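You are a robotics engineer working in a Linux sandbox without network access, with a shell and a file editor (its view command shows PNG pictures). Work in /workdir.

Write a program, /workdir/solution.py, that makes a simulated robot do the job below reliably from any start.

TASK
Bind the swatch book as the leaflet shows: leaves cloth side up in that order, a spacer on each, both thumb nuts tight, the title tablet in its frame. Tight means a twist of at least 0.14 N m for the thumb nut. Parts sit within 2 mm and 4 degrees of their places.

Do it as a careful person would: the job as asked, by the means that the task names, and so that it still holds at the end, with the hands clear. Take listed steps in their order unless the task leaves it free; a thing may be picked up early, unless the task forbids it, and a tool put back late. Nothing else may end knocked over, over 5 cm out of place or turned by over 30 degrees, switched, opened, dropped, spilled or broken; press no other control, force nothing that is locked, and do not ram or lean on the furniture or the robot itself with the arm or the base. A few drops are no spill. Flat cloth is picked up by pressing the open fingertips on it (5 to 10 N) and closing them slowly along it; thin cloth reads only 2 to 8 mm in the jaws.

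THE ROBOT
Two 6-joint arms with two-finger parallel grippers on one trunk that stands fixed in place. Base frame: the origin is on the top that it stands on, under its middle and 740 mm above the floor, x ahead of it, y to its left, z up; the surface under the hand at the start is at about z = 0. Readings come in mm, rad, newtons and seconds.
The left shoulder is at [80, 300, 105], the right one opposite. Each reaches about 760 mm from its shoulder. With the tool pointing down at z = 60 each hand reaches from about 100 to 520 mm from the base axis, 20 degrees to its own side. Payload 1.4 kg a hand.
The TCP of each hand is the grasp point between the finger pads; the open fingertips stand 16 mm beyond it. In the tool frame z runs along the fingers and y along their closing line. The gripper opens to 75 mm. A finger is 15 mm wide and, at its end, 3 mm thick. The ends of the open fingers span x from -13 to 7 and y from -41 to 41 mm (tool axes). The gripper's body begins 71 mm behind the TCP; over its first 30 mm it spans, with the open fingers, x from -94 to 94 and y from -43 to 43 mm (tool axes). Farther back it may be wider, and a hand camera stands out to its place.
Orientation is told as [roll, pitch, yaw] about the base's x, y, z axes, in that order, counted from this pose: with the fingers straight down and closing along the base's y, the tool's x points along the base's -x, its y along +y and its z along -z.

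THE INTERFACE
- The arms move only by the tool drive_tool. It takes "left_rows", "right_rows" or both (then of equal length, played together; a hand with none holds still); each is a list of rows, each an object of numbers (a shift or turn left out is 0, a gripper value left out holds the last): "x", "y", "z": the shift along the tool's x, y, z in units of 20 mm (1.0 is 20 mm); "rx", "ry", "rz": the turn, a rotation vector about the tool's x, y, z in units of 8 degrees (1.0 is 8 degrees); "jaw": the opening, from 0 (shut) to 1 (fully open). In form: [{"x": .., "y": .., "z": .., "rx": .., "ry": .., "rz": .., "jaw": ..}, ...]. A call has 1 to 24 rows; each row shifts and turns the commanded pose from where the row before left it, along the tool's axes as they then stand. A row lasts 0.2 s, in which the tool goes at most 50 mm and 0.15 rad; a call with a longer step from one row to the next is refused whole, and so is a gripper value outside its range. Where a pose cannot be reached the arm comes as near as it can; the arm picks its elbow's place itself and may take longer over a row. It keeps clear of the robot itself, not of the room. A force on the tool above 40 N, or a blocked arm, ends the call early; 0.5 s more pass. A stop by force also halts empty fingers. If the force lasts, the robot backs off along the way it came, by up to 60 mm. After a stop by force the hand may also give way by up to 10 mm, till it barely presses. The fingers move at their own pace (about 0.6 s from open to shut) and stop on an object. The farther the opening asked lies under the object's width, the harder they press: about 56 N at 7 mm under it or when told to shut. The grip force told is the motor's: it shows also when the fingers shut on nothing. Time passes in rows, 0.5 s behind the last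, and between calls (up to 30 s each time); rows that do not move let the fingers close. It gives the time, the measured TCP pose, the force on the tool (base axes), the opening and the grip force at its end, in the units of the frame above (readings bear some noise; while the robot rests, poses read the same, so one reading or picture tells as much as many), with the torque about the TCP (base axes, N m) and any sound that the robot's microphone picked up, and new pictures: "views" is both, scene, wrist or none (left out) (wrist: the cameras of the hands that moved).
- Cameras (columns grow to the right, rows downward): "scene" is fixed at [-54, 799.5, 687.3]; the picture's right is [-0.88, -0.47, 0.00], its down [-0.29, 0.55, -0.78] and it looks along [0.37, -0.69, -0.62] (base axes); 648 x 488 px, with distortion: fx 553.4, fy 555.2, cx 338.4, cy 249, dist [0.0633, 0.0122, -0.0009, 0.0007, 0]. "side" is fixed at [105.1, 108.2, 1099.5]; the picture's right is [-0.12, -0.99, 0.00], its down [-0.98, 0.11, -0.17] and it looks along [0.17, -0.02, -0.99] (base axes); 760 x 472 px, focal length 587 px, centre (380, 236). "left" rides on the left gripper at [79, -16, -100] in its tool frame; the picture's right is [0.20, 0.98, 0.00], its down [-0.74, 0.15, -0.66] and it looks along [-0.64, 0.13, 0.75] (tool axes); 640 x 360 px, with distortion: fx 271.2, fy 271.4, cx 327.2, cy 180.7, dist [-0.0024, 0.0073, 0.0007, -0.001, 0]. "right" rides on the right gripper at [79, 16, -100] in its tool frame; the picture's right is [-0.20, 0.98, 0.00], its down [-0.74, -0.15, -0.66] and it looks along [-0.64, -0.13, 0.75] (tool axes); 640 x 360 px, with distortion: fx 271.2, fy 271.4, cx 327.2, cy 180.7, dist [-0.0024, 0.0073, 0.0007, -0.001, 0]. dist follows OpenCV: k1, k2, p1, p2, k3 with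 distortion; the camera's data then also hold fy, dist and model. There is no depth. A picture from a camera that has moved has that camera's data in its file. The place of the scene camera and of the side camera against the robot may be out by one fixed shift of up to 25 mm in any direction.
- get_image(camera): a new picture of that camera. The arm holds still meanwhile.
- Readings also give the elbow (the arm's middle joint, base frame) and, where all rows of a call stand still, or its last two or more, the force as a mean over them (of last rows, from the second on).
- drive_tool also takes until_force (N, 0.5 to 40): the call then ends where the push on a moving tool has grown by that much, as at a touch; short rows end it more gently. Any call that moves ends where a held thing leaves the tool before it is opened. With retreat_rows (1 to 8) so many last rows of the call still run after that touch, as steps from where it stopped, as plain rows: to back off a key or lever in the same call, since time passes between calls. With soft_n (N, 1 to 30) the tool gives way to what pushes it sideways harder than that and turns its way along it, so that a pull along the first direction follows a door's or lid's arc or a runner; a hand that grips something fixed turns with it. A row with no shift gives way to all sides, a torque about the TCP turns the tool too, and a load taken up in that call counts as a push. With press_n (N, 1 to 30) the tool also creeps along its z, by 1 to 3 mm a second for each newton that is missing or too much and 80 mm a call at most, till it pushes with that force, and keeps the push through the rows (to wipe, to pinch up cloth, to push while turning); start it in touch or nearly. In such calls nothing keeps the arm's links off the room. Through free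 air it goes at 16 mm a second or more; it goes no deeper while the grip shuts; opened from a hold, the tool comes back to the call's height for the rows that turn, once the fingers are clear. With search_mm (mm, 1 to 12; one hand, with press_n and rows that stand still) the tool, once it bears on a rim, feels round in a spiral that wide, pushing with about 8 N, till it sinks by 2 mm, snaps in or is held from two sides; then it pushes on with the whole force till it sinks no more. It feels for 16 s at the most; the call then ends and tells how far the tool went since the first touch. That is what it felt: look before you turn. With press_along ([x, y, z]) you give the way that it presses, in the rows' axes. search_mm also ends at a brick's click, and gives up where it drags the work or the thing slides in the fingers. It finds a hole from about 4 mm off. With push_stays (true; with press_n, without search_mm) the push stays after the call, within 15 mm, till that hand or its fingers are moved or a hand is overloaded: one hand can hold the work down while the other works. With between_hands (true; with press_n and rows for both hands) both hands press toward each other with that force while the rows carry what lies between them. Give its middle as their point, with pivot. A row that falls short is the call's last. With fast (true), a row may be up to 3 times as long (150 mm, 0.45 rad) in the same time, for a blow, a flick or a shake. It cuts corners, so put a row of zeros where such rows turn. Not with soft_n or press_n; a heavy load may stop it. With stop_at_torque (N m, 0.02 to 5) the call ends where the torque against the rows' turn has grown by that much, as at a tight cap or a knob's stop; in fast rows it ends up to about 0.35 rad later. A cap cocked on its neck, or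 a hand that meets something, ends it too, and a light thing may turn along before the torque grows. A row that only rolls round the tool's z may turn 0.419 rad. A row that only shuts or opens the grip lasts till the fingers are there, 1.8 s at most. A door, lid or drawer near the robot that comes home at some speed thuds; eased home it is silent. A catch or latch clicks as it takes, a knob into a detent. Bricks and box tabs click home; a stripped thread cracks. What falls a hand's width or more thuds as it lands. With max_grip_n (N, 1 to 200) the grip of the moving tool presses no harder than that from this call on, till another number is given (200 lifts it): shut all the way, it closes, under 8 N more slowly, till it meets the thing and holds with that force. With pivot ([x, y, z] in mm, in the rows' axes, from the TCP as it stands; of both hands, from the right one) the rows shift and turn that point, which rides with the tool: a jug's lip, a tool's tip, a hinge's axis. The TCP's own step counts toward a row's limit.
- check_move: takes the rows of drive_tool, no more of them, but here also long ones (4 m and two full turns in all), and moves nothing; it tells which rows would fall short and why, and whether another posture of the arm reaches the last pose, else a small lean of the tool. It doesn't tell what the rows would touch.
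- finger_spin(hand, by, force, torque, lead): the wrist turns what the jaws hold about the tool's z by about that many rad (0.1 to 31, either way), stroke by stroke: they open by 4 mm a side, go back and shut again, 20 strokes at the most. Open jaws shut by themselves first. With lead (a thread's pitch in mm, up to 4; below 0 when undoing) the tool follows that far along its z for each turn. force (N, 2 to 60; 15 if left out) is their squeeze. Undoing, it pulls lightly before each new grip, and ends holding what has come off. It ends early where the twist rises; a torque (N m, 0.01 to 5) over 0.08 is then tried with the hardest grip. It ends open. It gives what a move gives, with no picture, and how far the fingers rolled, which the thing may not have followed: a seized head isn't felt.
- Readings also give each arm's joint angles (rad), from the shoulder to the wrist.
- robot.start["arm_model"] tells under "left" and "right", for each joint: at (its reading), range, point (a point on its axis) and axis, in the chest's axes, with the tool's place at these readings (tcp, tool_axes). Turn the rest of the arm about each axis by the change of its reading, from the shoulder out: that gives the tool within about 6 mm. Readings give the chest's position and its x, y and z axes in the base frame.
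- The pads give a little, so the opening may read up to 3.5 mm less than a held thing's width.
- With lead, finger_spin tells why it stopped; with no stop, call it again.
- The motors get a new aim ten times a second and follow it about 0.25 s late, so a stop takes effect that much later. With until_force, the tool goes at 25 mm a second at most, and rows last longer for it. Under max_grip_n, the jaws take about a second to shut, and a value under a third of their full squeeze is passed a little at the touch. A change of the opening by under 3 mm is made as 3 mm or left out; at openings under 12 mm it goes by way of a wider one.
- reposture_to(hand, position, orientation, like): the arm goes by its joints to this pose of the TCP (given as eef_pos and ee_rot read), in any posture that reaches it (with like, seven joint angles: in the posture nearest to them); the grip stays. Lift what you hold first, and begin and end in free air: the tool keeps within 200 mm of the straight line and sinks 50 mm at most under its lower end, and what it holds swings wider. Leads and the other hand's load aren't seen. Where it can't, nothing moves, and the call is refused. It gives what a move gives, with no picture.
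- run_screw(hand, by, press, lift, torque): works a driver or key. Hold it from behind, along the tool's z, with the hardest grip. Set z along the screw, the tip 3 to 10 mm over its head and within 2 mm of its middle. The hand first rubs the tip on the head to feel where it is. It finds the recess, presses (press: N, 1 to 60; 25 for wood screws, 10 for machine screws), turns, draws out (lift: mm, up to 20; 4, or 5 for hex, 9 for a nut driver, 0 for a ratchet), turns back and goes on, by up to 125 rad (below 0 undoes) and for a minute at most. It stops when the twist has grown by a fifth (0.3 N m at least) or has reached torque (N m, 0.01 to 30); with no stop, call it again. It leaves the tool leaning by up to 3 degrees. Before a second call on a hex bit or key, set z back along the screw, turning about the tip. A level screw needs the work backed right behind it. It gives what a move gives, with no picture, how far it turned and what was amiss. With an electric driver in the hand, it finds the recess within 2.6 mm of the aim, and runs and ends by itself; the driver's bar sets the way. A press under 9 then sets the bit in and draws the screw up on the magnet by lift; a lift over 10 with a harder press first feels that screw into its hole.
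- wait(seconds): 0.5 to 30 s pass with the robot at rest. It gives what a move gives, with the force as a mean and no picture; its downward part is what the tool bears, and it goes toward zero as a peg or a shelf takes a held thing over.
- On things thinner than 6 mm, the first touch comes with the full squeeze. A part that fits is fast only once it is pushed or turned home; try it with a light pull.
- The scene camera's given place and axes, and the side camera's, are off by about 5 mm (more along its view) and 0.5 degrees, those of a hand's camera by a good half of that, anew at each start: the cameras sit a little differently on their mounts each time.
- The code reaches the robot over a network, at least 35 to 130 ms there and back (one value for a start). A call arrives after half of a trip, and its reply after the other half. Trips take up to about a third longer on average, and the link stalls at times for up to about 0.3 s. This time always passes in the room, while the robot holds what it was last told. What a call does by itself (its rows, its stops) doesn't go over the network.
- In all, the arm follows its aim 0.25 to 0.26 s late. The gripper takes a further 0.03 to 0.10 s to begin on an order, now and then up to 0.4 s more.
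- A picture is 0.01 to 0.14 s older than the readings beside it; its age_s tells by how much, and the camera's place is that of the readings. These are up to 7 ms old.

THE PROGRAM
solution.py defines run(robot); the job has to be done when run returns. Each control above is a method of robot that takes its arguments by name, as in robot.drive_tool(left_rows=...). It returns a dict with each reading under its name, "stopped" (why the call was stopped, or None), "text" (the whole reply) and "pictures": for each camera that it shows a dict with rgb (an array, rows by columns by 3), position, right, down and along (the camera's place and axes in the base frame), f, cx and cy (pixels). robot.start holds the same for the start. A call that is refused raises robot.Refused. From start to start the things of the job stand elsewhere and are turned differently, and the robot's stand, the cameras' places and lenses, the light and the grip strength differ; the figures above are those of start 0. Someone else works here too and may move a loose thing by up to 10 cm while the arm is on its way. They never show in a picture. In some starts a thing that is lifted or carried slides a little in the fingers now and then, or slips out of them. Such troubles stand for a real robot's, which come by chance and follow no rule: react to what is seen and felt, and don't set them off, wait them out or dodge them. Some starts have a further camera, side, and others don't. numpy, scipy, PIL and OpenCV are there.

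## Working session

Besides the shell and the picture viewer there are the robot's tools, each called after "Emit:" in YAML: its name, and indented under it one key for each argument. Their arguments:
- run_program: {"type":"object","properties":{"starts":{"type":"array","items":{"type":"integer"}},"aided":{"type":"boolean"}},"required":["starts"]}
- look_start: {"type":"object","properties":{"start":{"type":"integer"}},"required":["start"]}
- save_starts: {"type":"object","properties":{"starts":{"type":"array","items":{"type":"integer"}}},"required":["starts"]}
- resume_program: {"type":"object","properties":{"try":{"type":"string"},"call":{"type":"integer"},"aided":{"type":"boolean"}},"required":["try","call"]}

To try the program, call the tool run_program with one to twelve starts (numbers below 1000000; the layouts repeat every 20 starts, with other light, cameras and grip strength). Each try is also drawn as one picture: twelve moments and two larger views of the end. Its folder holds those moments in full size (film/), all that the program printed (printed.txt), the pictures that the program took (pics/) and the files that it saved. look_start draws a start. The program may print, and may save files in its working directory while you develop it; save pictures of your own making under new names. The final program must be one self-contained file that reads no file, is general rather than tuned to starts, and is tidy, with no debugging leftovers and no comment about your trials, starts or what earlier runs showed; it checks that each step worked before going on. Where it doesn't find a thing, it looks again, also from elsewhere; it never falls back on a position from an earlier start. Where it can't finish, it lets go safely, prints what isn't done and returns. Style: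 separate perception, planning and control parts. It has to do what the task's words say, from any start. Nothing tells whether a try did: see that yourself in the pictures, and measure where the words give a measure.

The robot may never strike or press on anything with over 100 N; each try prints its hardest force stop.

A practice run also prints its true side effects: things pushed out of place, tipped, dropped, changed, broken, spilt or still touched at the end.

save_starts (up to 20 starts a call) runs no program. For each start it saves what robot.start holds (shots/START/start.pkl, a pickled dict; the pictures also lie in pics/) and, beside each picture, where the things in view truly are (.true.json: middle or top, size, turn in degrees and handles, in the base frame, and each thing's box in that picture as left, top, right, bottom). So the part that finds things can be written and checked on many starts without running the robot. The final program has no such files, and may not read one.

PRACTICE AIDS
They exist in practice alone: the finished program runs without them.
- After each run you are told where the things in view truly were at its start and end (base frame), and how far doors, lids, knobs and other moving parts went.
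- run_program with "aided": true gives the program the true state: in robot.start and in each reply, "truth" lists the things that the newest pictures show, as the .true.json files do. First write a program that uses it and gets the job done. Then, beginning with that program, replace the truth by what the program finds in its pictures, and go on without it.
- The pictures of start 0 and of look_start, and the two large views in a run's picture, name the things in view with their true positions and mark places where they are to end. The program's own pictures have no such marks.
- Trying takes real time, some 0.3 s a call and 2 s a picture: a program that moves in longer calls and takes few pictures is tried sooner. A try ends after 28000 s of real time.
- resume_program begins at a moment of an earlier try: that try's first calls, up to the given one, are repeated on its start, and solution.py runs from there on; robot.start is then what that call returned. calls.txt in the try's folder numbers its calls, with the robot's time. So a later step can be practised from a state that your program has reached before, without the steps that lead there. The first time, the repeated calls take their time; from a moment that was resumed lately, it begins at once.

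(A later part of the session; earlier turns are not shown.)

View /tmp/a.png

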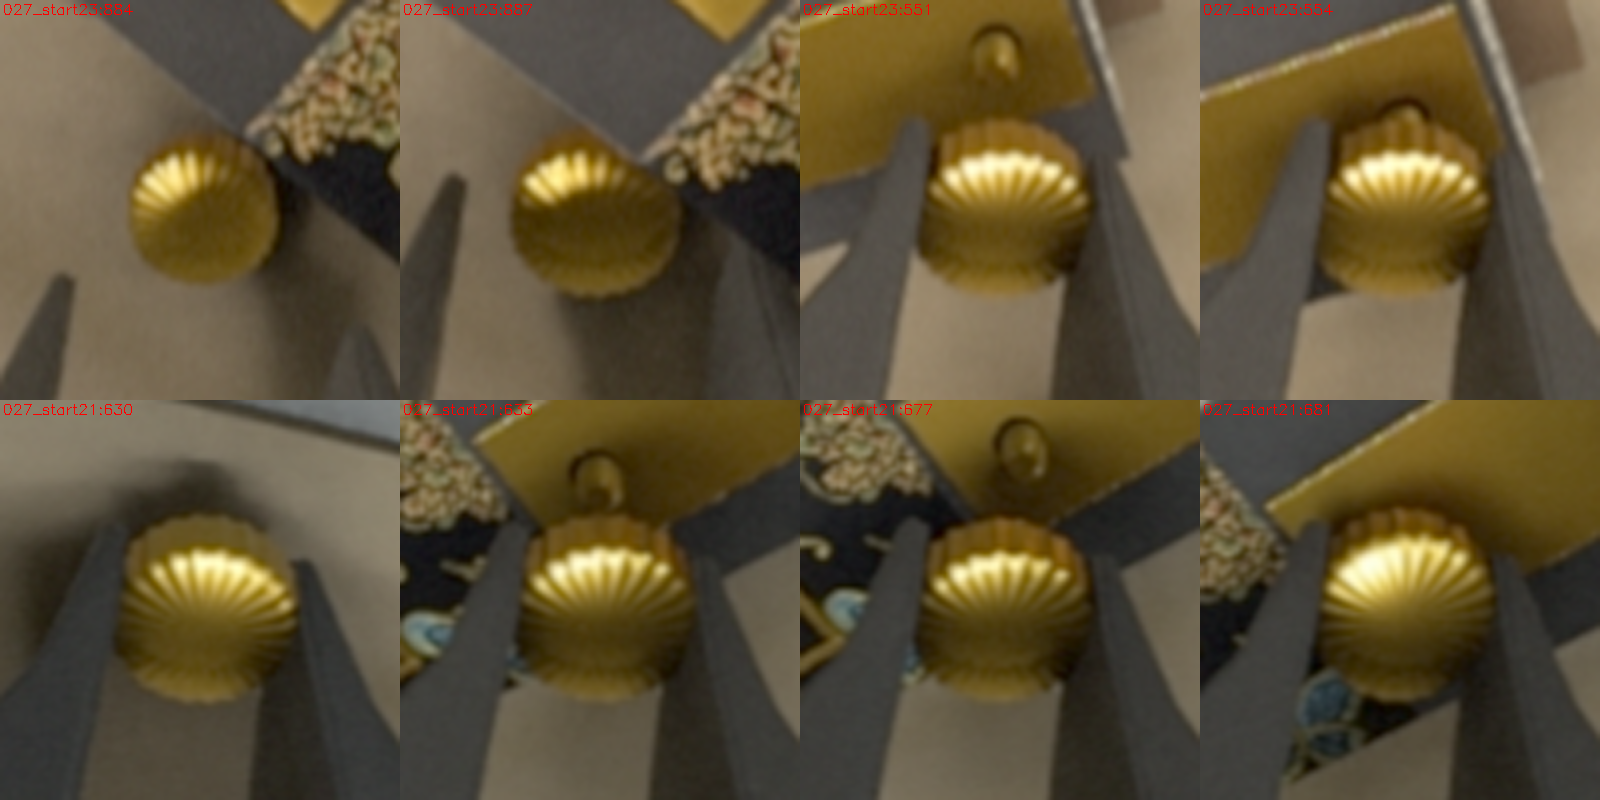

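```bash
cd /workdir && wc -l src/*.py && cat src/8_job.py
```

```text
  111 src/0_geometry.py
  197 src/1_shapes.py
  307 src/2_edges.py
  155 src/3a_scene.py
  258 src/3b_finder.py
  106 src/4_kinematics.py
  258 src/5_planner.py
  192 src/6_arm.py
  258 src/7_handling.py
  136 src/8_job.py
 1978 total


# ======================================================================================================
# The job
# ======================================================================================================

CARRIES = 10  # for one part, those that fail included


class Job:
    def __init__(self, robot):
        self.arms = [Arm(robot, "left"), Arm(robot, "right")]
        self.scene = Scene()
        self.finder, self.planner = Finder(self.scene), Planner(self.scene, self.arms)
        self.handling = Handling(self.scene, self.planner, self.arms)
        self.failures = (Trouble, robot.Refused)
        self.order, self.pile = None, []

    def work(self):
        try:
            if not self.order:
                self.survey()
            self.bind()
        except Exception as failure:  # whatever it is, the hands have to come clear
            loose = [part.name for part in self.scene.parts if not part.fitted]
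            print(f"Not done: {failure}. Still to be fitted: {', '.join(loose) or 'nothing'}.")
            if 'DEBUG' in globals(): __import__('traceback').print_exc(file=__import__('sys').stdout)
        self.finish()

    def bind(self):
        names = [name for cloth in self.order for name in (f"{cloth} leaf", "spacer")] + ["front cover"]
        for name in names[len(self.pile):]:
            height = BACK_COVER_TOP + sum(part.thickness for part in self.pile)
            self.pile.append(self.mount(name, self.scene.back_cover, flat(z=height), self.handling.thread))
        top = self.pile[-1]
        for post in POSTS[sum(part.fitted for part in self.scene.parts if part.kind == "nut"):]:
            height = BACK_COVER_TOP + sum(part.thickness for part in self.pile)
            self.mount("nut", self.scene.back_cover, flat(post, 0, height), self.handling.screw)
        self.mount("tablet", top, flat(FRAME_MIDDLE, 0, FRAME_FLOOR), functools.partial(self.handling.seat, cover=top))

    def survey(self):
        """Finds the board with both arms, reads the leaflet and finds the parts."""
        pictures = []
        for arm in self.arms:
            arm.calibrate_mount()
            for tool in self.planner.table_views(arm, FIRST_VIEWS + FURTHER_VIEWS):
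                self.handling.go_to_view(arm, tool)
                if self.finder.find_book(arm):
                    break
            else:
                raise Trouble(f"the {arm.side} hand's camera does not find the back cover")
            pictures += [self.handling.view(arm, tool) for tool in self.planner.table_views(arm, FIRST_VIEWS)]
        for view in self.planner.leaflet_views():
            self.order = self.finder.read_leaflet(self.handling.view(*view))
            if self.order:
                return self.search(lambda: all(part.found for part in self.scene.parts), pictures)
        raise Trouble("the leaflet can't be read")

    def search(self, is_done, pictures=()):
        """Looks for missing parts till is_done holds or no view is left: first where they were last seen, then
        closely where a picture hints at one, then all over the table."""
        pictures, visited = list(pictures), []
        general = [(arm, tool) for arm in self.arms
                   for tool in self.planner.table_views(arm, FURTHER_VIEWS if pictures else FIRST_VIEWS + FURTHER_VIEWS)]
        for part in self.scene.parts:
            if part.gone:
                views = self.planner.close_views(part.name, part.centre * (1, 1, 0))
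                near = [self.handling.view(*view) for view in views]
                self.finder.find_again(near, part)
                pictures, part.gone = pictures + near, False
        while True:
            hints = self.finder.find_parts(pictures)
            if is_done():
                return
            hints = [(name, point) for score, name, point in hints if score > (0.25 if general else 0.1)
                     and all(length(point - other) > 30 for other in visited)]
            if hints and len(visited) < 12:
                visited.append(hints[0][1])
                views = self.planner.close_views(*hints[0])
            elif general:
                views = [general.pop(0)]
            else:
                return
            pictures += [self.handling.view(*view) for view in views]

    def next_part(self, name, last):
        """The loose part of a name to go on with: the last one, or else the one nearest to the mounting arm. Parts that
        have gone are looked for first."""
        def loose():
            return [part for part in self.scene.parts if part.name == name and part.found and not part.fitted]

        gone = [part for part in self.scene.parts if part.gone]
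        if gone or not loose():
            self.search(lambda: loose() and all(part.found for part in gone))
        if not loose():
            self.search(loose)
        if not loose():
            raise LookupError(f"no {name} is to be seen")
        return min(loose(), key=lambda part: (part is not last, length(part.centre - self.arms[0].foot)))

    def mount(self, name, base, offset, fit):
        """Brings a part of a name to its place on a base, and has it fitted there."""
        part = None
        for _ in range(CARRIES):
            try:
                for arm in self.arms:
                    self.handling.clear(arm)
                part, goal = self.next_part(name, part), base.pose @ offset
                if part.kind == "nut" or not lies_at(part, goal):
                    arm, grip, spot = self.planner.next_carry(part, goal)
                    self.handling.pick(arm, part, grip)
                    if spot is not None:
                        self.handling.put_down(arm, spot)
                        continue
                    goal = self.planner.goal_for(part, goal, arm.grip)
                    if goal is None:
                        raise Trouble(f"the {name} sits askew in the fingers")
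                    fit(arm, goal)
                part.fitted = True
                return part
            except self.failures as failure:
                if part and part.fitted:
                    raise
                print(f"Trying again: {failure}.")
        raise Trouble(f"the {name} could not be fitted")

    def finish(self):
        for step, arm in itertools.product((self.handling.clear, self.handling.park), self.arms):
            try:
                step(arm)
            except self.failures as failure:
                print(f"The {arm.side} hand did not come clear: {failure}.")


def run(robot):
    Job(robot).work()
```

```bash
cd /workdir && cat src/7_handling.py
```

```text
# ======================================================================================================
# Control: handling the parts
# ======================================================================================================

GRIP_FORCE, SPIN_FORCE = 35, 22
TIGHT = 0.19  # N m beyond the twist of a nut that runs free
WRIST_SWING = 1.97
HOVER = 5.2  # the tablet is let go this high over the frame's floor
AIMS = ((0, 0), (0.9, 0), (-0.9, 0), (0, 0.8), (0, -0.8), (1.9, 0), (-1.9, 0))  # tried in turn, in the tool's axes

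# Slacks
PLAY = ((0.7, 0.7, 0.3), (0.1, 0.1, 0.4))
ON_POSTS = ((0.5, 0.5, 1.5), (1.0, 1.0, 0.7))
IN_FRAME = ((1.5, 1.5, 1.5), (4.0, 2.0, 2.0))


class Handling:
    """Steps that move parts. Each checks its outcome and raises Trouble where that is wrong."""

    def __init__(self, scene, planner, arms):
        self.scene, self.planner, self.arms = scene, planner, arms

    def rise(self, arm):
        target = arm.lifted(arm.pose, TRAVEL_HEIGHT)
        if not arm.reaches(target, -0.1):
            arm.swing(arm.raised(arm.joints, TRAVEL_HEIGHT), 0)
        elif target[2, 3] > arm.pose[2, 3] + 3:
            arm.move(target)

    def park(self, arm):
        side = np.sign(arm.foot[1])
        rest = tool_pose((arm.foot[0] + 200, arm.foot[1] + side * 60, 150), side * 0.3)
        if length(arm.pose[:3, 3] - rest[:3, 3]) > 40:
            self.rise(arm)
            arm.swing(arm.joints_for(rest), TRAVEL_HEIGHT)

    def travel(self, arm, target):
        """Goes over all that stands on the board to above a pose, the other arm out of the way."""
        for other in self.arms:
            if other is not arm:
                self.park(other)
        self.rise(arm)
        goal = arm.raised(arm.joints_for(arm.lifted(target, TRAVEL_HEIGHT)), TRAVEL_HEIGHT)
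        for _ in range(2):
            if not arm.swing(goal, TRAVEL_HEIGHT):
                break
            if arm.miss(arm.calibration.tool(goal)) < 25:
                return
        raise Trouble(f"the {arm.side} arm did not get to {target[:3, 3].round()}")

    def go_to_view(self, arm, tool):
        self.travel(arm, tool)
        if arm.opening < FULL_OPENING - 4:
            arm.set_jaws(FULL_OPENING)

    def view(self, arm, tool):
        self.go_to_view(arm, tool)
        return self.scene.look(arm)

    def confirm(self, arm, part, slack=NEAR, within=4.0):
        """Looks at a part and measures it; it has to be about where it was thought to be."""
        expected, picture = part.position, self.scene.look(arm)
        shows = self.scene.measure([picture], part, slack) or self.scene.measure([picture], part, ASKEW)
        if not shows or length(part.position - expected) > within:
            raise Lost(part, "is not where it was")
        part.found, part.gone = True, False
        return picture

    def check_load(self, arm):
        picture, load = self.scene.look(arm), arm.load
        if load.slide > SLID if load.kind == "nut" else load.support <= SEEN:
            raise Trouble(f"the {load.name} has slid in the fingers")
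        return picture

    def pick(self, arm, part, grip):
        def over(height):
            return shifted(part.pose @ inverse(grip), UP * height)

        self.travel(arm, over(40))
        arm.set_jaws(part.width + JAW_ROOM)
        arm.move(over(40))
        self.confirm(arm, part)
        arm.settle(over(14), 1.5)
        self.confirm(arm, part)
        arm.settle(over(14), 1.5)
        arm.move(over(0), 8)
        arm.settle(over(0), 0.6, 2)
        arm.set_jaws(0, GRIP_FORCE)
        if not part.width - 4 < arm.opening < part.width + 2:
            arm.set_jaws(part.width + JAW_ROOM)
            raise Lost(part, "was not between the jaws")
        arm.hold(part)
        arm.shift(UP * 20, 10)
        self.check_load(arm)

    def let_go(self, arm, place):
        """Opens the jaws over the place where the load comes to lie, and withdraws."""
        part = arm.forget_load()
        part.pose = place
        arm.set_jaws(part.width + JAW_ROOM)
        arm.shift(UP * 40)
        return part

    def put_down(self, arm, spot):
        def over(height):
            return arm.holding(self.planner.release_place(arm.load, spot, arm.grip), height)

        self.travel(arm, over(20))
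        arm.move(over(20))
        self.scene.look(arm)
        arm.move(over(5), 10)
        arm.settle(over(0.5), 1.0, 2)
        if arm.miss(over(0.5)) > 10:
            raise Trouble(f"the {arm.load.name} did not get down to its spot")
        part = self.let_go(arm, spot)
        if tilt(spot) > 2 * DEG or part.kind == "nut":  # it may tip or roll
            part.lose()
        else:
            self.confirm(arm, part)

    def approach(self, arm, place):
        """Brings the load to just over a place, and gives a picture from there."""
        self.travel(arm, arm.holding(place))
        self.check_load(arm)
        arm.move(arm.holding(place, 9))
        arm.settle(arm.holding(place, 4), 1.2, 2)
        return self.check_load(arm)

    def insert(self, arm, goal, depth, is_on, slides=0):
        """Sinks the load over the posts' tops above a goal. The arm pushes lightly to a depth below them, may slide
        the load toward its aim, and tries again a little aside till is_on holds for the load's pose counted from there."""
        top = shifted(goal, UP * (self.scene.back_cover.position[2] + POST_TOP - goal[2, 3]))
        self.approach(arm, top)
        for aside in AIMS:
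            arm.home_in(arm.holding(top, 2.5) @ flat(*aside))
            stroke = arm.load.position[2] - top[2, 3] + depth
            arm.shift(-UP * stroke, 2.5)
            self.check_load(arm)
            for _ in range(slides):
                if not is_on(inverse(top) @ arm.load.pose):
                    arm.shift(((arm.holding(top) @ flat(*aside))[:3, 3] - arm.pose[:3, 3]) * (1, 1, 0))
            if is_on(inverse(top) @ arm.load.pose):
                return
            arm.shift(UP * (stroke + 1), 5)
        raise Trouble(f"the {arm.load.name} did not go on")

    def thread(self, arm, goal):
        """Slips the held part over the posts, down to its goal."""
        part, base = arm.load, self.scene.back_cover
        self.insert(arm, goal, 7, lambda place: carry(place, [(x, 0, 0) for x in POSTS])[:, 2].max() < -3)
        arm.move(arm.holding(self.planner.release_place(part, goal, arm.grip), 0.5), 8)
        self.let_go(arm, goal)
        picture = self.confirm(arm, part, ON_POSTS)
        if part.position[2] - goal[2, 3] > 1.8:
            raise Trouble(f"the {part.name} hangs on the posts")
        part.pose = flat(*part.position[:2], goal[2, 3], heading(part.pose))
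        self.scene.measure([picture], base, base.slack)

    def screw(self, arm, goal):
        """Sets the held nut on its post and turns it tight."""
        self.insert(arm, goal, 5, lambda place: place[2, 3] < -1.2 and length(place[:2, 3]) < 1.2, 3)
        nut, turn = arm.load, 1.07 * (arm.joints[5] + WRIST_SWING)
        arm.roll(turn, stop_at_torque=0.12)
        self.scene.look(arm)
        if length((nut.position - goal[:3, 3])[:2]) > 2.5:
            arm.roll(-turn - 1)
            raise Trouble("the nut has not taken its thread")
        arm.forget_load()
        nut.pose, nut.fitted = goal, True
        try:
            self.regrip(arm, nut)
            self.tighten(arm, nut)
        finally:
            arm.set_jaws(nut.width + JAW_ROOM)
            arm.shift(UP * 40)

    def tighten(self, arm, nut):
        """Runs down the nut that the jaws hold, stroke by stroke, and then pulls it tight."""
        idle, turned = [], 0.0
        for _ in range(24):
            start = arm.joints[5]
            ran_free = arm.roll(1.07 * (start + WRIST_SWING), stop_at_torque=0.12)
            turned += start - arm.joints[5]
            if ran_free and len(idle) < 5:
                idle.append(arm.twist())
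            if ran_free or arm.joints[5] < -0.7:
                self.regrip(arm, nut)
            if not ran_free and idle and turned > 5 * np.pi and self.pull_tight(arm, np.median(idle)):
                return
        raise Trouble("a nut does not get tight")

    def regrip(self, arm, nut):
        """Lets go of a nut on its post, turns the wrist back and takes the nut again."""
        arm.set_jaws(nut.width + 8)
        arm.roll(1.07 * (arm.joints[5] - WRIST_SWING))
        arm.settle(tool_at_tips(nut.position + UP * 5, tool_yaw(arm.pose), 0), 1.3, 2)
        arm.set_jaws(0, SPIN_FORCE)
        if arm.opening < nut.width - 4:
            nut.fitted = False
            raise Lost(nut, "has come off its post")

    def pull_tight(self, arm, idle):
        """Turns on in small steps with the hardest grip; tells whether the twist rose far enough."""
        arm.set_jaws(0)
        start, lacking = arm.joints[5], TIGHT
        while lacking > 0 and arm.joints[5] > max(start - 1.2, -WRIST_SWING):
            if not arm.roll(np.clip(lacking, 0.04, 0.12), 0.06):
                break
            lacking = TIGHT - (arm.twist() - idle)
        return lacking <= 0

    def seat(self, arm, goal, cover):
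        """Lets the held tablet sink into its frame from just above the rim, and nudges it in if it catches there."""
        offset = inverse(cover.pose) @ goal
        self.scene.measure([self.approach(arm, shifted(goal, UP * (FRAME_RIM - FRAME_FLOOR)))], cover, PLAY)
        arm.home_in(arm.holding(cover.pose @ offset, HOVER))
        self.scene.measure([self.check_load(arm)], cover, PLAY)
        goal = cover.pose @ offset
        arm.home_in(arm.holding(goal, HOVER), (0.35, 0.35, 1.3))
        tablet = self.let_go(arm, goal)
        for _ in range(4):
            if self.is_seated(tablet, goal):
                return
            self.nudge(goal, np.pi / 2, TABLET[0])
            self.nudge(goal, 0, TABLET[1])
        if not self.is_seated(tablet, goal):
            raise Lost(tablet, "is not seated in its frame")

    def is_seated(self, tablet, goal):
        """Looks from several sides whether the tablet lies in its frame or on the rim."""
        tablet.found = False  # so that it doesn't mislead the cameras
        pictures = [self.view(*view) for view in self.planner.views_of(tablet.centre, 100)]
        tablet.pose, tablet.found = goal, True
        if not self.scene.measure(pictures, tablet, IN_FRAME) or length((tablet.position - goal[:3, 3])[:2]) > 4:
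            raise Lost(tablet, "is not at its frame")
        return lies_at(tablet, goal)

    def nudge(self, goal, yaw, width):
        """Straddles the tablet with the fingertips just over its seated top, and narrows the jaws gently. That pushes
        an edge off the rim, and passes over a tablet that has dropped in."""
        arm, tool = self.planner.straddle(goal, yaw)
        self.travel(arm, tool)
        arm.set_jaws(width + JAW_ROOM)
        for height in (30, 8):
            arm.settle(shifted(tool, UP * height), 1.0, 3)
            self.scene.look(arm)
        arm.home_in(tool, (3.0, 0.4, 0.7))
        arm.set_jaws(width - 3, 6)
        arm.set_jaws(width + JAW_ROOM)
        arm.shift(UP * 30)

    def clear(self, arm):
        """Lifts the hand, and lays what it still holds on a free spot."""
        self.rise(arm)
        if arm.load:
            self.put_down(arm, self.planner.refuge(arm))
```

```bash
cd /workdir && cat src/6_arm.py src/4_kinematics.py
```

```text
# ======================================================================================================
# Control: one arm
# ======================================================================================================

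STILL = {"x": 0.0}


def camera_pose(data):
    axes = np.stack([data["right"], data["down"], data["along"]], axis=1)
    return pose(Rotation.from_matrix(axes).as_matrix(), data["position"])


def row_between(start, end):
    step = inverse(start) @ end
    values = np.r_[step[:3, 3] / 20, turn_vector(step[:3, :3]) / (8 * DEG)]
    return dict(zip(("x", "y", "z", "rx", "ry", "rz"), values.tolist()))


def rows_along(poses, pace):
    """Rows through these poses, each at most pace mm long."""
    rows = []
    for start, end in zip(poses, poses[1:]):
        twist = twist_between(start, end)
        count = int(max(length(twist[:3]) / pace, length(twist[3:]) / min(0.13, pace / 100))) + 1
        steps = [nudged(start, twist * k / count) for k in range(count + 1)]
        rows += [row_between(a, b) for a, b in zip(steps, steps[1:])]
    return rows


class Arm:
    """An arm with its gripper and camera. Its poses are true ones, as far as the calibration knows."""

    def __init__(self, robot, side):
        self.robot, self.side = robot, side
        self.chain = Chain(robot.start["arm_model"][side], np.array(robot.start["chest position"]))
        self.calibration = Calibration(self.chain)
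        self.load, self.grip = None, None  # the held body and its pose in the tool's frame
        self.bite = 0.0  # the opening at which the jaws took it
        self.note(robot.start)
        self.mount = self.told_mount = inverse(self.read_pose) @ camera_pose(robot.start["pictures"][side])

    def note(self, reply):
        """Takes in the readings of a reply."""
        reading = {key[len(self.side) + 1:]: value for key, value in reply.items() if key.startswith(self.side)}
        self.reply = reply
        self.opening, self.joints = reading["gripper_width"], np.array(reading["joint angles"])[JOINTS]
        self.note_pose(pose(Rotation.from_euler("xyz", reading["ee_rot"]).as_matrix() @ FINGERS_DOWN, reading["eef_pos"]))

    def note_pose(self, read_pose):
        joints = self.chain.solve(read_pose, self.joints)
        self.read_pose, self.joints = read_pose, self.joints if joints is None else joints
        if self.load:
            self.load.pose = self.pose @ self.grip

    @property
    def pose(self):
        return self.calibration.tool(self.joints)

    @property
    def foot(self):
        return self.chain.points[0] + self.calibration.state[6:9]

    def bearing(self, point):
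        return np.arctan2(*(point - self.foot)[1::-1])

    def reaches(self, target, margin=0.06):
        joints = self.calibration.joints_for(target)
        return joints is not None and self.chain.margin(joints) > margin

    def joints_for(self, target):
        """Joint angles for a pose, or for one close to it if it lies just beyond a joint's limit."""
        joints = self.calibration.joints_for(target)
        if joints is None or self.chain.margin(joints) < -0.15:
            raise Trouble(f"the {self.side} arm does not reach {target[:3, 3].round()}")
        return np.clip(joints, *(self.chain.limits + (0.01, -0.01)).T)

    def miss(self, target):
        """How far the tool is from a pose: the larger of mm and degrees."""
        error = twist_between(self.pose, target)
        return max(length(error[:3]), length(error[3:]) / DEG)

    def drive(self, rows, **options):
        """Plays rows; tells whether they ran to their end."""
        for first in range(0, len(rows), 24):
            self.note(self.robot.drive_tool(**{self.side + "_rows": rows[first:first + 24]}, **options))
            if self.load and self.opening < self.bite - 6:
                raise Lost(self.forget_load(), "slipped out of the fingers")
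            if self.reply["stopped"]:
                return False
        return True

    def follow(self, targets, pace):
        """Goes straight from pose to pose."""
        goals = [self.chain.forward(self.joints_for(target))[0] for target in targets]
        return self.drive(rows_along([self.read_pose] + goals, pace) + [STILL])

    def move(self, target, pace=25.0):
        return self.follow([target], pace)

    def lowest(self, tool):
        """The least height of fingertips and load at a pose."""
        points = [(x, y, FINGERTIP) for x in (-13, 7) for y in (-41, 41)]
        points = np.vstack([points, carry(self.grip, self.load.skeleton)]) if self.load else points
        return carry(tool, points)[:, 2].min()

    def lifted(self, tool, height):
        """A pose, raised till fingertips and load are above a height."""
        return shifted(tool, UP * max(0.0, height - self.lowest(tool)))

    def raised(self, joints, height):
        """Joint angles with the shoulder turned up till fingertips and load are above a height."""
        joints = joints.copy()
        while self.lowest(self.calibration.tool(joints)) < height - 2 and joints[1] > self.chain.limits[1, 0] + 0.02:
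            joints[1] -= 0.01
        return joints

    def swing(self, goal, height):
        """Goes to joint angles by turning all joints evenly, above a height."""
        count = int(np.abs(goal - self.joints).max() / 0.07) + 1
        path = [self.chain.forward(self.raised(joints, height))[0] for joints in np.linspace(self.joints, goal, count + 1)[1:]]
        return self.drive(rows_along([self.read_pose] + path, 45.0))

    def settle(self, target, tolerance=1.0, tries=4):
        """Moves to a pose and corrects what the soft joints leave over."""
        for _ in range(tries):
            error = twist_between(self.pose, target)
            if max(length(error[:2]), abs(error[2]) / 2, length(error[3:]) / DEG) < tolerance:
                break
            self.move(target)

    def home_in(self, target, tolerances=np.inf):
        """Corrects the aim by ever smaller shares of what is left, as each stop scatters a little, and goes on till
        one of them falls within tolerances along the tool's axes."""
        for count, share in enumerate([1.0, 0.7, 0.5] + [0.4] * 24):
            if count > 3 and np.all(np.abs(carry(inverse(target), self.pose[:3, 3])) < tolerances):
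                break
            self.move(nudged(self.pose, share * twist_between(self.pose, target)), 8)

    def shift(self, vector, pace=15.0):
        """Shifts the command, whether or not the hand can follow."""
        return self.move(shifted(self.pose, vector), pace)

    def set_jaws(self, opening, force=200):
        self.drive([{"jaw": float(np.clip(opening / FULL_OPENING, 0, 1))}], max_grip_n=force)

    def roll(self, angle, pace=0.4, **options):
        """Turns the wrist alone, clockwise as seen from behind the fingers."""
        count = int(abs(angle) / pace) + 1
        return self.drive([{"rz": float(angle / count / (8 * DEG))}] * count, **options)

    def twist(self):
        """The steady torque against a clockwise turn of fingers that point down, the wrist's friction included."""
        self.drive([STILL] * 6)
        readings = [self.reply[self.side + "_ft_torque"][2]]
        for _ in range(2):
            self.drive([STILL] * 3)
            readings.append(self.reply[self.side + "_ft_torque"][2])
        return np.mean(readings)

    def hold(self, part):
        self.load, self.grip, self.bite = part, inverse(self.pose) @ part.pose, self.opening
        self.grip = shifted(self.grip, (0, -carry(self.grip, part.middle)[1], 0))  # the jaws centre it
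        part.held = True

    def holding(self, place, height=0.0):
        """The pose at which the tool holds its load at a height over a place."""
        return shifted(place, UP * height) @ inverse(self.grip)

    def forget_load(self):
        part, self.load = self.load, None
        part.held = False
        return part

    def snapshot(self):
        data = self.robot.get_image(camera=self.side)["pictures"][self.side]
        self.note_pose(camera_pose(data) @ inverse(self.told_mount))
        return data

    def calibrate_mount(self):
        """Finds how the camera sits from the fingers that it sees."""
        covariance = np.diag(np.r_[[3.5] * 3, [0.3 * DEG] * 3] ** 2)
        for opening in (30, FULL_OPENING):
            self.set_jaws(opening)
            picture = Picture(self.snapshot(), self.mount)
            picture.covered[int(picture.centre[1] + 0.33 * picture.focal[1]):] = 1
            hand = Body("hand", hand_shape(self.opening), np.eye(4))
            fit = Fit([picture], covariance, [hand])
            fit.search_camera([hand])
            fit.refine()
            self.mount, covariance = picture.pose, fit.covariance + 0.01 * covariance


# ======================================================================================================
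# Planning: where an arm can go, and where it truly is
# ======================================================================================================

JOINTS = [0, 1, 3, 4, 5, 6]  # of the seven readings, those of real joints


class Chain:
    """An arm's kinematics as the robot tells them."""

    def __init__(self, model, chest):
        self.home, self.limits = np.array(model["at"])[JOINTS], np.array(model["range"])[JOINTS]
        self.axes, self.points = unit(np.array(model["axis"])[JOINTS]), np.array(model["point"])[JOINTS] + chest
        self.tool = pose(Rotation.from_matrix(np.array(model["tool_axes"]).T).as_matrix(), np.add(model["tcp"], chest))

    def forward(self, joints):
        """The tool's pose and its twist per radian of each joint."""
        rotation, shift = np.eye(3), np.zeros(3)
        axes, points = np.zeros((2, 6, 3))
        for k, (axis, point, angle) in enumerate(zip(self.axes, self.points, joints - self.home)):
            axes[k], points[k] = rotation @ axis, rotation @ point + shift
            rotation = rotation @ turn(axis * angle)
            shift = points[k] - rotation @ point
        tool = pose(rotation, shift) @ self.tool
        return tool, np.vstack([np.cross(axes, tool[:3, 3] - points).T, axes.T])

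    def solve(self, target, seed=None):
        """Joint angles for a pose, regardless of their limits, or None."""
        if seed is None:
            reach = target[:3, 3] - self.points[0]
            bearing = np.arctan2(reach[1], reach[0])
            seed = self.home + np.array([bearing, 0, 0, 0, 0, wrapped(tool_yaw(target) - bearing)]) * self.axes[:, 2]
        joints, weights = np.array(seed, float), np.array([1, 1, 1, 200, 200, 200])
        for _ in range(25):
            tool, jacobian = self.forward(joints)
            error, jacobian = twist_between(tool, target) * weights, jacobian * weights[:, None]
            if length(error) < 0.01:
                return np.r_[joints[:5], wrapped(joints[5])]
            step = np.linalg.solve(jacobian.T @ jacobian + 25 * np.eye(6), jacobian.T @ error)
            joints += step * min(1, 0.5 / np.abs(step).max())
        return None

    def margin(self, joints):
        """How far the joints are from their limits."""
        return min((joints - self.limits[:, 0]).min(), (self.limits[:, 1] - joints).min())


class Calibration:
    """A Kalman filter for how the tool's true pose differs from what the motors read.

    Its state holds offsets of the joints, a shift of the arm's foot, a twist of the tool, and a last twist
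    that holds only near the pose of the latest picture.
    """

    LOCAL = np.array([0.7, 0.7, 0.7, 0.25 * DEG, 0.25 * DEG, 0.25 * DEG])
    PICTURE = np.array([0.15, 0.15, 0.15, 0.05 * DEG, 0.05 * DEG, 0.05 * DEG])

    def __init__(self, chain):
        self.chain, self.state, self.last_fix = chain, np.zeros(21), chain.tool
        joints = np.array([3.5, 1.0, 1.0, 2.5, 2.5, 2.5]) * DEG
        self.covariance = np.diag(np.r_[joints, [25, 25, 8], [0.7] * 3, [0.25 * DEG] * 3, self.LOCAL] ** 2)

    def nearness(self, tool):
        twist = twist_between(self.last_fix, tool)
        return np.exp(-(length(twist[:3]) + 150 * length(twist[3:])) / 200)

    def lasting(self, joints, state):
        bent = shifted(self.chain.forward(joints + state[:6])[0], state[6:9])
        return bent @ pose(turn(state[12:15]), state[9:12])

    def tool(self, joints):
        tool = self.lasting(joints, self.state)
        return nudged(tool, self.state[15:] * self.nearness(tool))

    def joints_for(self, target, seed=None):
        state = self.state
        bent = nudged(target, -state[15:] * self.nearness(target)) @ inverse(pose(turn(state[12:15]), state[9:12]))
        joints = self.chain.solve(shifted(bent, -state[6:9]), seed)
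        return None if joints is None else joints - state[:6]

    def camera(self, joints, mount, state):
        """The camera's pose for a state, and its slopes."""
        poses = [nudged(self.lasting(joints, other), other[15:]) @ mount
                 for other in np.vstack([state, state + 1e-4 * np.eye(21)])]
        return poses[0], np.array([twist_between(poses[0], other) for other in poses[1:]]).T / 1e-4

    def expect(self, joints, mount):
        """Moves the filter to the pose of a new picture; gives the camera's pose and covariance."""
        tool = self.lasting(joints, self.state)
        kept = np.r_[np.ones(15), np.full(6, self.nearness(tool))]
        self.state, self.last_fix = self.state * kept, tool
        self.covariance = self.covariance * np.outer(kept, kept) + np.diag((1 - kept ** 2) * np.r_[np.zeros(15), self.LOCAL] ** 2)
        camera, slopes = self.camera(joints, mount, self.state)
        return camera, slopes @ self.covariance @ slopes.T + np.diag(self.PICTURE ** 2)

    def learn(self, joints, mount, seen, covariance):
        """Takes in the camera's pose and covariance after a fit that began with what expect gave."""
        state = self.state
        for _ in range(3):
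            camera, slopes = self.camera(joints, mount, state)
            expected = slopes @ self.covariance @ slopes.T + np.diag(self.PICTURE ** 2)
            gain = self.covariance @ slopes.T @ np.linalg.inv(expected)
            state = self.state + gain @ (twist_between(camera, seen) + slopes @ (state - self.state))
        self.state, self.covariance = state, self.covariance - gain @ (expected - covariance) @ gain.T
```

```bash
cd /workdir && cat src/5_planner.py
```

```text
# ======================================================================================================
# Planning: views, grips, and free spots where a part is put down to be gripped anew
# ======================================================================================================

TRAVEL_HEIGHT = 70.0  # fingertips and load pass over the posts at this height
JAW_ROOM = 13.0  # how much wider than a part the jaws open
UPRIGHT = 15 * DEG

# Views over the left half of the table, mirrored for the right arm: x, y, z, yaw and lean in degrees
FIRST_VIEWS = ((290, 130, 200, -10, 14), (200, 150, 160, -10, 2), (200, 400, 160, 5, 3), (400, 250, 170, -10, 9))
FURTHER_VIEWS = ((330, 330, 160, -90, 0), (200, 220, 160, -100, 0), (380, 120, 200, -17, 25), (420, 420, 190, 10, 20),
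                 (330, 400, 160, 80, 0), (200, 450, 160, 100, 0))


def tool_at_tips(point, yaw, lean):
    """The tool's pose with the lowest bit of the fingertips at a point."""
    tool = tool_pose((0, 0, 0), yaw, lean)
    lowest = min(carry(tool, (x, 0, FINGERTIP))[2] for x in (6.9, FINGER_SECTIONS[0][1]))
    corner = carry(tool, (np.clip(15 * lean, -4, 5), 0, FINGERTIP))
    return shifted(tool, np.subtract(point, (*corner[:2], lowest)))


@functools.lru_cache(maxsize=None)
def hand_hull(opening):
    return Body("hand", hand_shape(opening) + [box((-94, 100), 43, (-125, -71), "finger")], np.eye(4))


def gap(body, others):
    """A lower bound of a body's distance from others, up to 30 mm."""
    points, least = body.points(), 30.0
    low, high = points.min(axis=0) - least, points.max(axis=0) + least
    for other in others:
        theirs = other.points()
        if np.all(theirs.max(axis=0) > low) and np.all(theirs.min(axis=0) < high):
            least = min(least, other.distance(points).min(), body.distance(theirs).min())
    return least


def lies_at(part, goal):
    """Whether a flat part lies in its place, with no corner raised."""
    place, symmetry = inverse(goal) @ part.pose, 2 if part.kind in ("spacer", "tablet") else 1
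    rise = (carry(place, part.skeleton) - part.skeleton)[:, 2].max()
    return length(place[:2, 3]) < 1.5 and abs(wrapped(symmetry * heading(place))) < symmetry * 3 * DEG and abs(rise) < 2


class ClearanceMap:
    """The horizontal distance from all that stands higher than a level."""

    CELL = 2.0
    CORNER = np.array([-100.0, -800.0])

    def __init__(self, bodies, level):
        free = np.ones((800, 450), np.uint8)
        for body in bodies:
            for solid in body.shape:
                corners = carry(body.pose, solid.corners)
                if corners[:, 2].max() > level:
                    cells = ((corners[:, :2] - self.CORNER) / self.CELL).round().astype(np.int32)
                    cv2.fillConvexPoly(free, cv2.convexHull(cells), 0)
        self.distance = cv2.distanceTransform(free, cv2.DIST_L2, 5) * self.CELL

    def at(self, points):
        cells = ((points[..., :2] - self.CORNER) / self.CELL).round().astype(int)
        cells = np.clip(cells, 0, np.array(self.distance.shape[::-1]) - 1)
        return self.distance[cells[..., 1], cells[..., 0]]


class Planner:
    """The first arm mounts the parts; the other brings what it can't reach. A grip is a part's pose in the tool's frame."""

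    def __init__(self, scene, arms):
        self.scene, self.arms = scene, arms

    def can_view(self, arm, tool):
        return arm.reaches(tool) and gap(hand_hull(FULL_OPENING).at(tool), self.scene.fixtures) > 20

    def table_views(self, arm, views):
        side, tools = np.sign(arm.foot[1]), []
        for x, y, z, yaw, lean in views:
            options = [tool_pose((x, side * y, z - drop), side * yaw * DEG, lean * DEG) for drop in (0, 20, 40, 60)]
            tools += [tool for tool in options if self.can_view(arm, tool)][:1]
        return tools

    def views_of(self, point, height, arms=None, slant=0.38):
        """Up to three views of a point from different sides, each as an arm and its pose. The line of sight slants
        against the fingers; the more it does, the nearer it passes between them."""
        views = []
        for arm in arms or sorted(self.arms, key=lambda other: length(point - other.foot)):
            for aside in (0, 55, -55, 90, -90, 28, -28):
                for lean in (0, 15, 30):
                    tool = tool_pose(UP * height, arm.bearing(point) + aside * DEG, lean * DEG)
                    eye, sight = (tool @ arm.mount)[:3, 3], tool[:3, :3] @ (-np.sin(slant), 0, np.cos(slant))
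                    tool = shifted(tool, point - eye - sight * (point[2] - eye[2]) / sight[2])
                    if len(views) < 3 and self.can_view(arm, tool):
                        views.append((arm, tool))
                        break
        return sorted(views, key=lambda view: (view[0].side, -view[1][1, 3]))

    def close_views(self, name, point):
        """Views of a part of a name at a point. A nut's stance shows best from aslant."""
        return self.views_of(point, 90, slant=0.55) if name == "nut" else self.views_of(point, 120)

    def leaflet_views(self):
        """Views of the place behind the board's middle."""
        middle = carry(self.scene.board.pose, (np.mean(BOARD_X), np.mean(BOARD_Y), 0))
        views = []
        for ahead, aside, lean in ((60, 30, 56), (30, 120, 58), (0, 60, 52)):
            for arm in self.arms:
                side = np.sign(arm.foot[1])
                tool = tool_pose(middle + (ahead, side * aside, 230), -side * aside / 350, lean * DEG)
                views += [(arm, tool)] * self.can_view(arm, tool)
        return views

    def obstacles(self, part):
        return [body for body in self.scene.bodies + self.scene.fixtures if body is not part]

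    def grips(self, part, place, last):
        """Ways to take a part that lies at a place, the best first; last ones are fit for mounting it."""
        if part.kind == "nut":
            stations, heights = [0], [4.5]
            yaws, leans = range(0, 360, 30), [0] if last else [0, 20, 32]
        elif part.kind == "tablet":
            stations, heights = [0, -10], [1.0, 3.0]
            yaws, leans = [0] if last else [0, 180], [0, 15, 25, 32]
        else:
            heights = [-3.0, 0.0] if place[2, 3] > self.scene.floor(carry(place, part.middle)) + 5 else [0.0]
            if part.kind == "spacer":
                stations, yaws = [0], [0, 180]
            else:
                stations, yaws = ([5, -12, 22], [0]) if last else ([60, 30, 90, 5, 120], [0, 180])
            leans = [0, 12, 22] if last else [0, 20, -20, 30, -30]
        return [inverse(tool_at_tips((station, 0, height), yaw * DEG, lean * DEG))
                for height in heights for lean in leans for station in stations for yaw in yaws]

    def can_hold(self, arm, part, place, grip, clearance=2.5):
        """Whether the arm gets down to a part at a place with this grip, the open hand touching nothing."""
        tool = place @ inverse(grip)
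        if not (arm.reaches(tool) and arm.reaches(shifted(tool, UP * max(TRAVEL_HEIGHT + 3 - place[2, 3], 25)), 0.02)):
            return False
        hand = hand_hull(part.width + JAW_ROOM).at(shifted(tool, UP * (clearance + 0.3)))
        return gap(hand, self.obstacles(part)) > clearance

    def spots(self, part, room, stance=np.eye(4)):
        """Places on the board with room around the part, those between the arms first."""
        book, feet = self.scene.board.pose, np.array([arm.foot for arm in self.arms])
        step = 18.0 if part.kind == "nut" else 6.0
        grid = carry(book, list(itertools.product(np.arange(BOARD_X[0] + 20, BOARD_X[1] - 20, max(step, 12.0)),
                                                  np.arange(BOARD_Y[0] + 20, BOARD_Y[1] - 20, step), [BOARD_TOP])))
        reach = length(grid[:, None] - feet)
        grid = grid[np.argsort(reach.max(axis=1))][:np.sum(reach[:, 0] < 520)]
        free = ClearanceMap(self.obstacles(part), BOARD_TOP + 1)
        points = carry(stance, part.skeleton)
        stance = shifted(stance, -np.r_[carry(stance, part.middle)[:2], points[:, 2].min()])
        turns = [flat(yaw=heading(book) + yaw * DEG) @ stance
                 for yaw in sorted(range(-180, 180, 30 if part.kind == "nut" else 10), key=abs)]
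        for position in grid[free.at(grid) > part.width / 2 + room]:
            for turned in turns:
                place = shifted(turned, position)
                if free.at(carry(place, part.skeleton)).min() > room:
                    yield place

    def release_place(self, part, spot, grip):
        """Where a part is let go over a spot, so that the fingertips stay above what it will lie on."""
        tips = carry(spot @ inverse(grip), [(x, 0, FINGERTIP) for x in (6.9, FINGER_SECTIONS[0][1])])
        return shifted(spot, UP * max(0.0, carry(spot, part.skeleton)[:, 2].min() - tips[:, 2].min()))

    def can_leave(self, arm, part, spot, grip):
        return self.can_hold(arm, part, self.release_place(part, spot, grip), grip, 3)

    def refuge(self, arm):
        """A spot where an arm can leave its load: lying level if it can be, or else as the upright hand holds it."""
        part = arm.load
        level = pose(part.pose[:3, :3]) if part.kind == "nut" else np.eye(4)
        for room, stance in ((10, level), (10, pose(FINGERS_DOWN @ arm.grip[:3, :3])), (4, level)):
            for spot in itertools.islice(self.spots(part, room, stance), 2000):
                if self.can_leave(arm, part, spot, arm.grip):
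                    return spot
        raise Trouble(f"there is no free spot for the {part.name}")

    def tips_on_board(self, part, place, grip):
        tips = [(0, side * (part.width + JAW_ROOM) / 2, FINGERTIP) for side in (1, -1)]
        return self.scene.over_board(carry(place @ inverse(grip), tips), inset=3).all()

    def next_carry(self, part, goal):
        """The arm and grip for the next carry, and where to put the part down: None if it can go to its goal."""
        if part.kind == "nut" and tilt(part.pose) > UPRIGHT:
            return self.next_turn(part)
        mounter = self.arms[0]

        def fit_for_goal(place):
            return [grip for grip in self.grips(part, place, last=True) if self.goal_for(part, goal, grip) is not None]

        for grip in fit_for_goal(part.pose):
            if self.can_hold(mounter, part, part.pose, grip):
                return mounter, grip, None
        takes = [(arm, grip) for grip in self.grips(part, part.pose, last=False) for arm in self.arms
                 if self.can_hold(arm, part, part.pose, grip)]
        last_grips = fit_for_goal(flat(*self.scene.board.position[:2], BOARD_TOP))

        def suits_mounter(spot):
            return any(self.tips_on_board(part, spot, grip) and self.can_hold(mounter, part, spot, grip, 5)
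                       for grip in last_grips)

        for room in (14, 7) if takes else ():
            spots = itertools.islice(filter(suits_mounter, self.spots(part, room)), 60)
            options = [(rank + 2000 * (1 + grip[2, 2]), arm, grip, spot)  # a leaning grip tilts the load on its way
                       for rank, spot in enumerate(spots) for arm, grip in takes]
            for _, arm, grip, spot in sorted(options, key=lambda option: option[0]):
                if self.can_leave(arm, part, spot, grip):
                    return arm, grip, spot
        for arm, grip in takes:  # at least nearer, to be turned or handed over from there
            for spot in itertools.islice(self.spots(part, 10), 300):
                if length(spot[:3, 3] - part.position) > 30 and self.can_leave(arm, part, spot, grip):
                    return arm, grip, spot
        raise Trouble(f"no grip on the {part.name} is within reach")

    def next_turn(self, nut):
        """A carry that leaves a toppled nut as upright as can be: the hand takes it leaning one way and lets it go
        leaning the other."""
        head, axis = carry(nut.pose, UP * NUT_HEAD), nut.pose[:3, 2]
        tips = head - UP * min(4.8, head[2] - nut.points()[:, 2].min() - 1)
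        yaws = np.arange(0, 360, 30) * DEG if axis[2] < -0.9 else np.arctan2(axis[1], axis[0]) + np.array([0, np.pi])
        leans, options = np.array([0, 15, -15, 26, -26, 33, -33, 38, -38]) * DEG, []
        for yaw, lean in itertools.product(yaws, leans):
            grip = inverse(tool_at_tips(tips, yaw, lean)) @ nut.pose
            for arm in self.arms:
                if self.can_hold(arm, nut, nut.pose, grip):
                    stances = [(tool_pose((0, 0, 0), 0, last) @ grip, last) for last in leans]
                    options += [(max(tilt(stance), UPRIGHT) + 0.1 * (abs(lean) + abs(last)), arm, grip, stance)
                                for stance, last in stances]
        for _, arm, grip, stance in sorted(options, key=lambda option: option[0])[:40]:
            for spot in itertools.islice(self.spots(nut, 25, stance), 480):
                if self.scene.over_board(spot[:3, 3], inset=35) and self.can_leave(arm, nut, spot, grip):
                    return arm, grip, spot
        raise Trouble("no grip on the toppled nut is within reach")

    def goal_for(self, part, goal, grip):
        """The goal, turned as far as the part's symmetry lets it, for the mounting arm with this grip; or None."""
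        arm = self.arms[0]
        if part.kind == "nut":
            goal = flat(*goal[:3, 3], arm.bearing(goal[:3, 3]) - tool_yaw(inverse(grip)))
        if part.kind == "spacer" and grip[0, 0] > 0:
            goal = goal @ flat(yaw=np.pi)
        place = self.release_place(part, goal, grip)
        tool = place @ inverse(grip)
        return goal if arm.reaches(tool) and arm.reaches(shifted(tool, UP * (TRAVEL_HEIGHT + 3 - place[2, 3])), 0.02) else None

    def straddle(self, place, yaw):
        """An arm and its pose with the fingertips just over the tablet at a place, turned by a yaw against it."""
        for lean in (0, 12, 24):
            for arm in sorted(self.arms, key=lambda other: length(place[:3, 3] - other.foot)):
                for turn in (yaw, yaw + np.pi):
                    tool = place @ tool_at_tips(UP * (TABLET[2] + 1.5), turn, lean * DEG)
                    if arm.reaches(tool, 0.15) and arm.reaches(shifted(tool, UP * 30)):
                        return arm, tool
        raise Trouble("the frame is out of reach")
```

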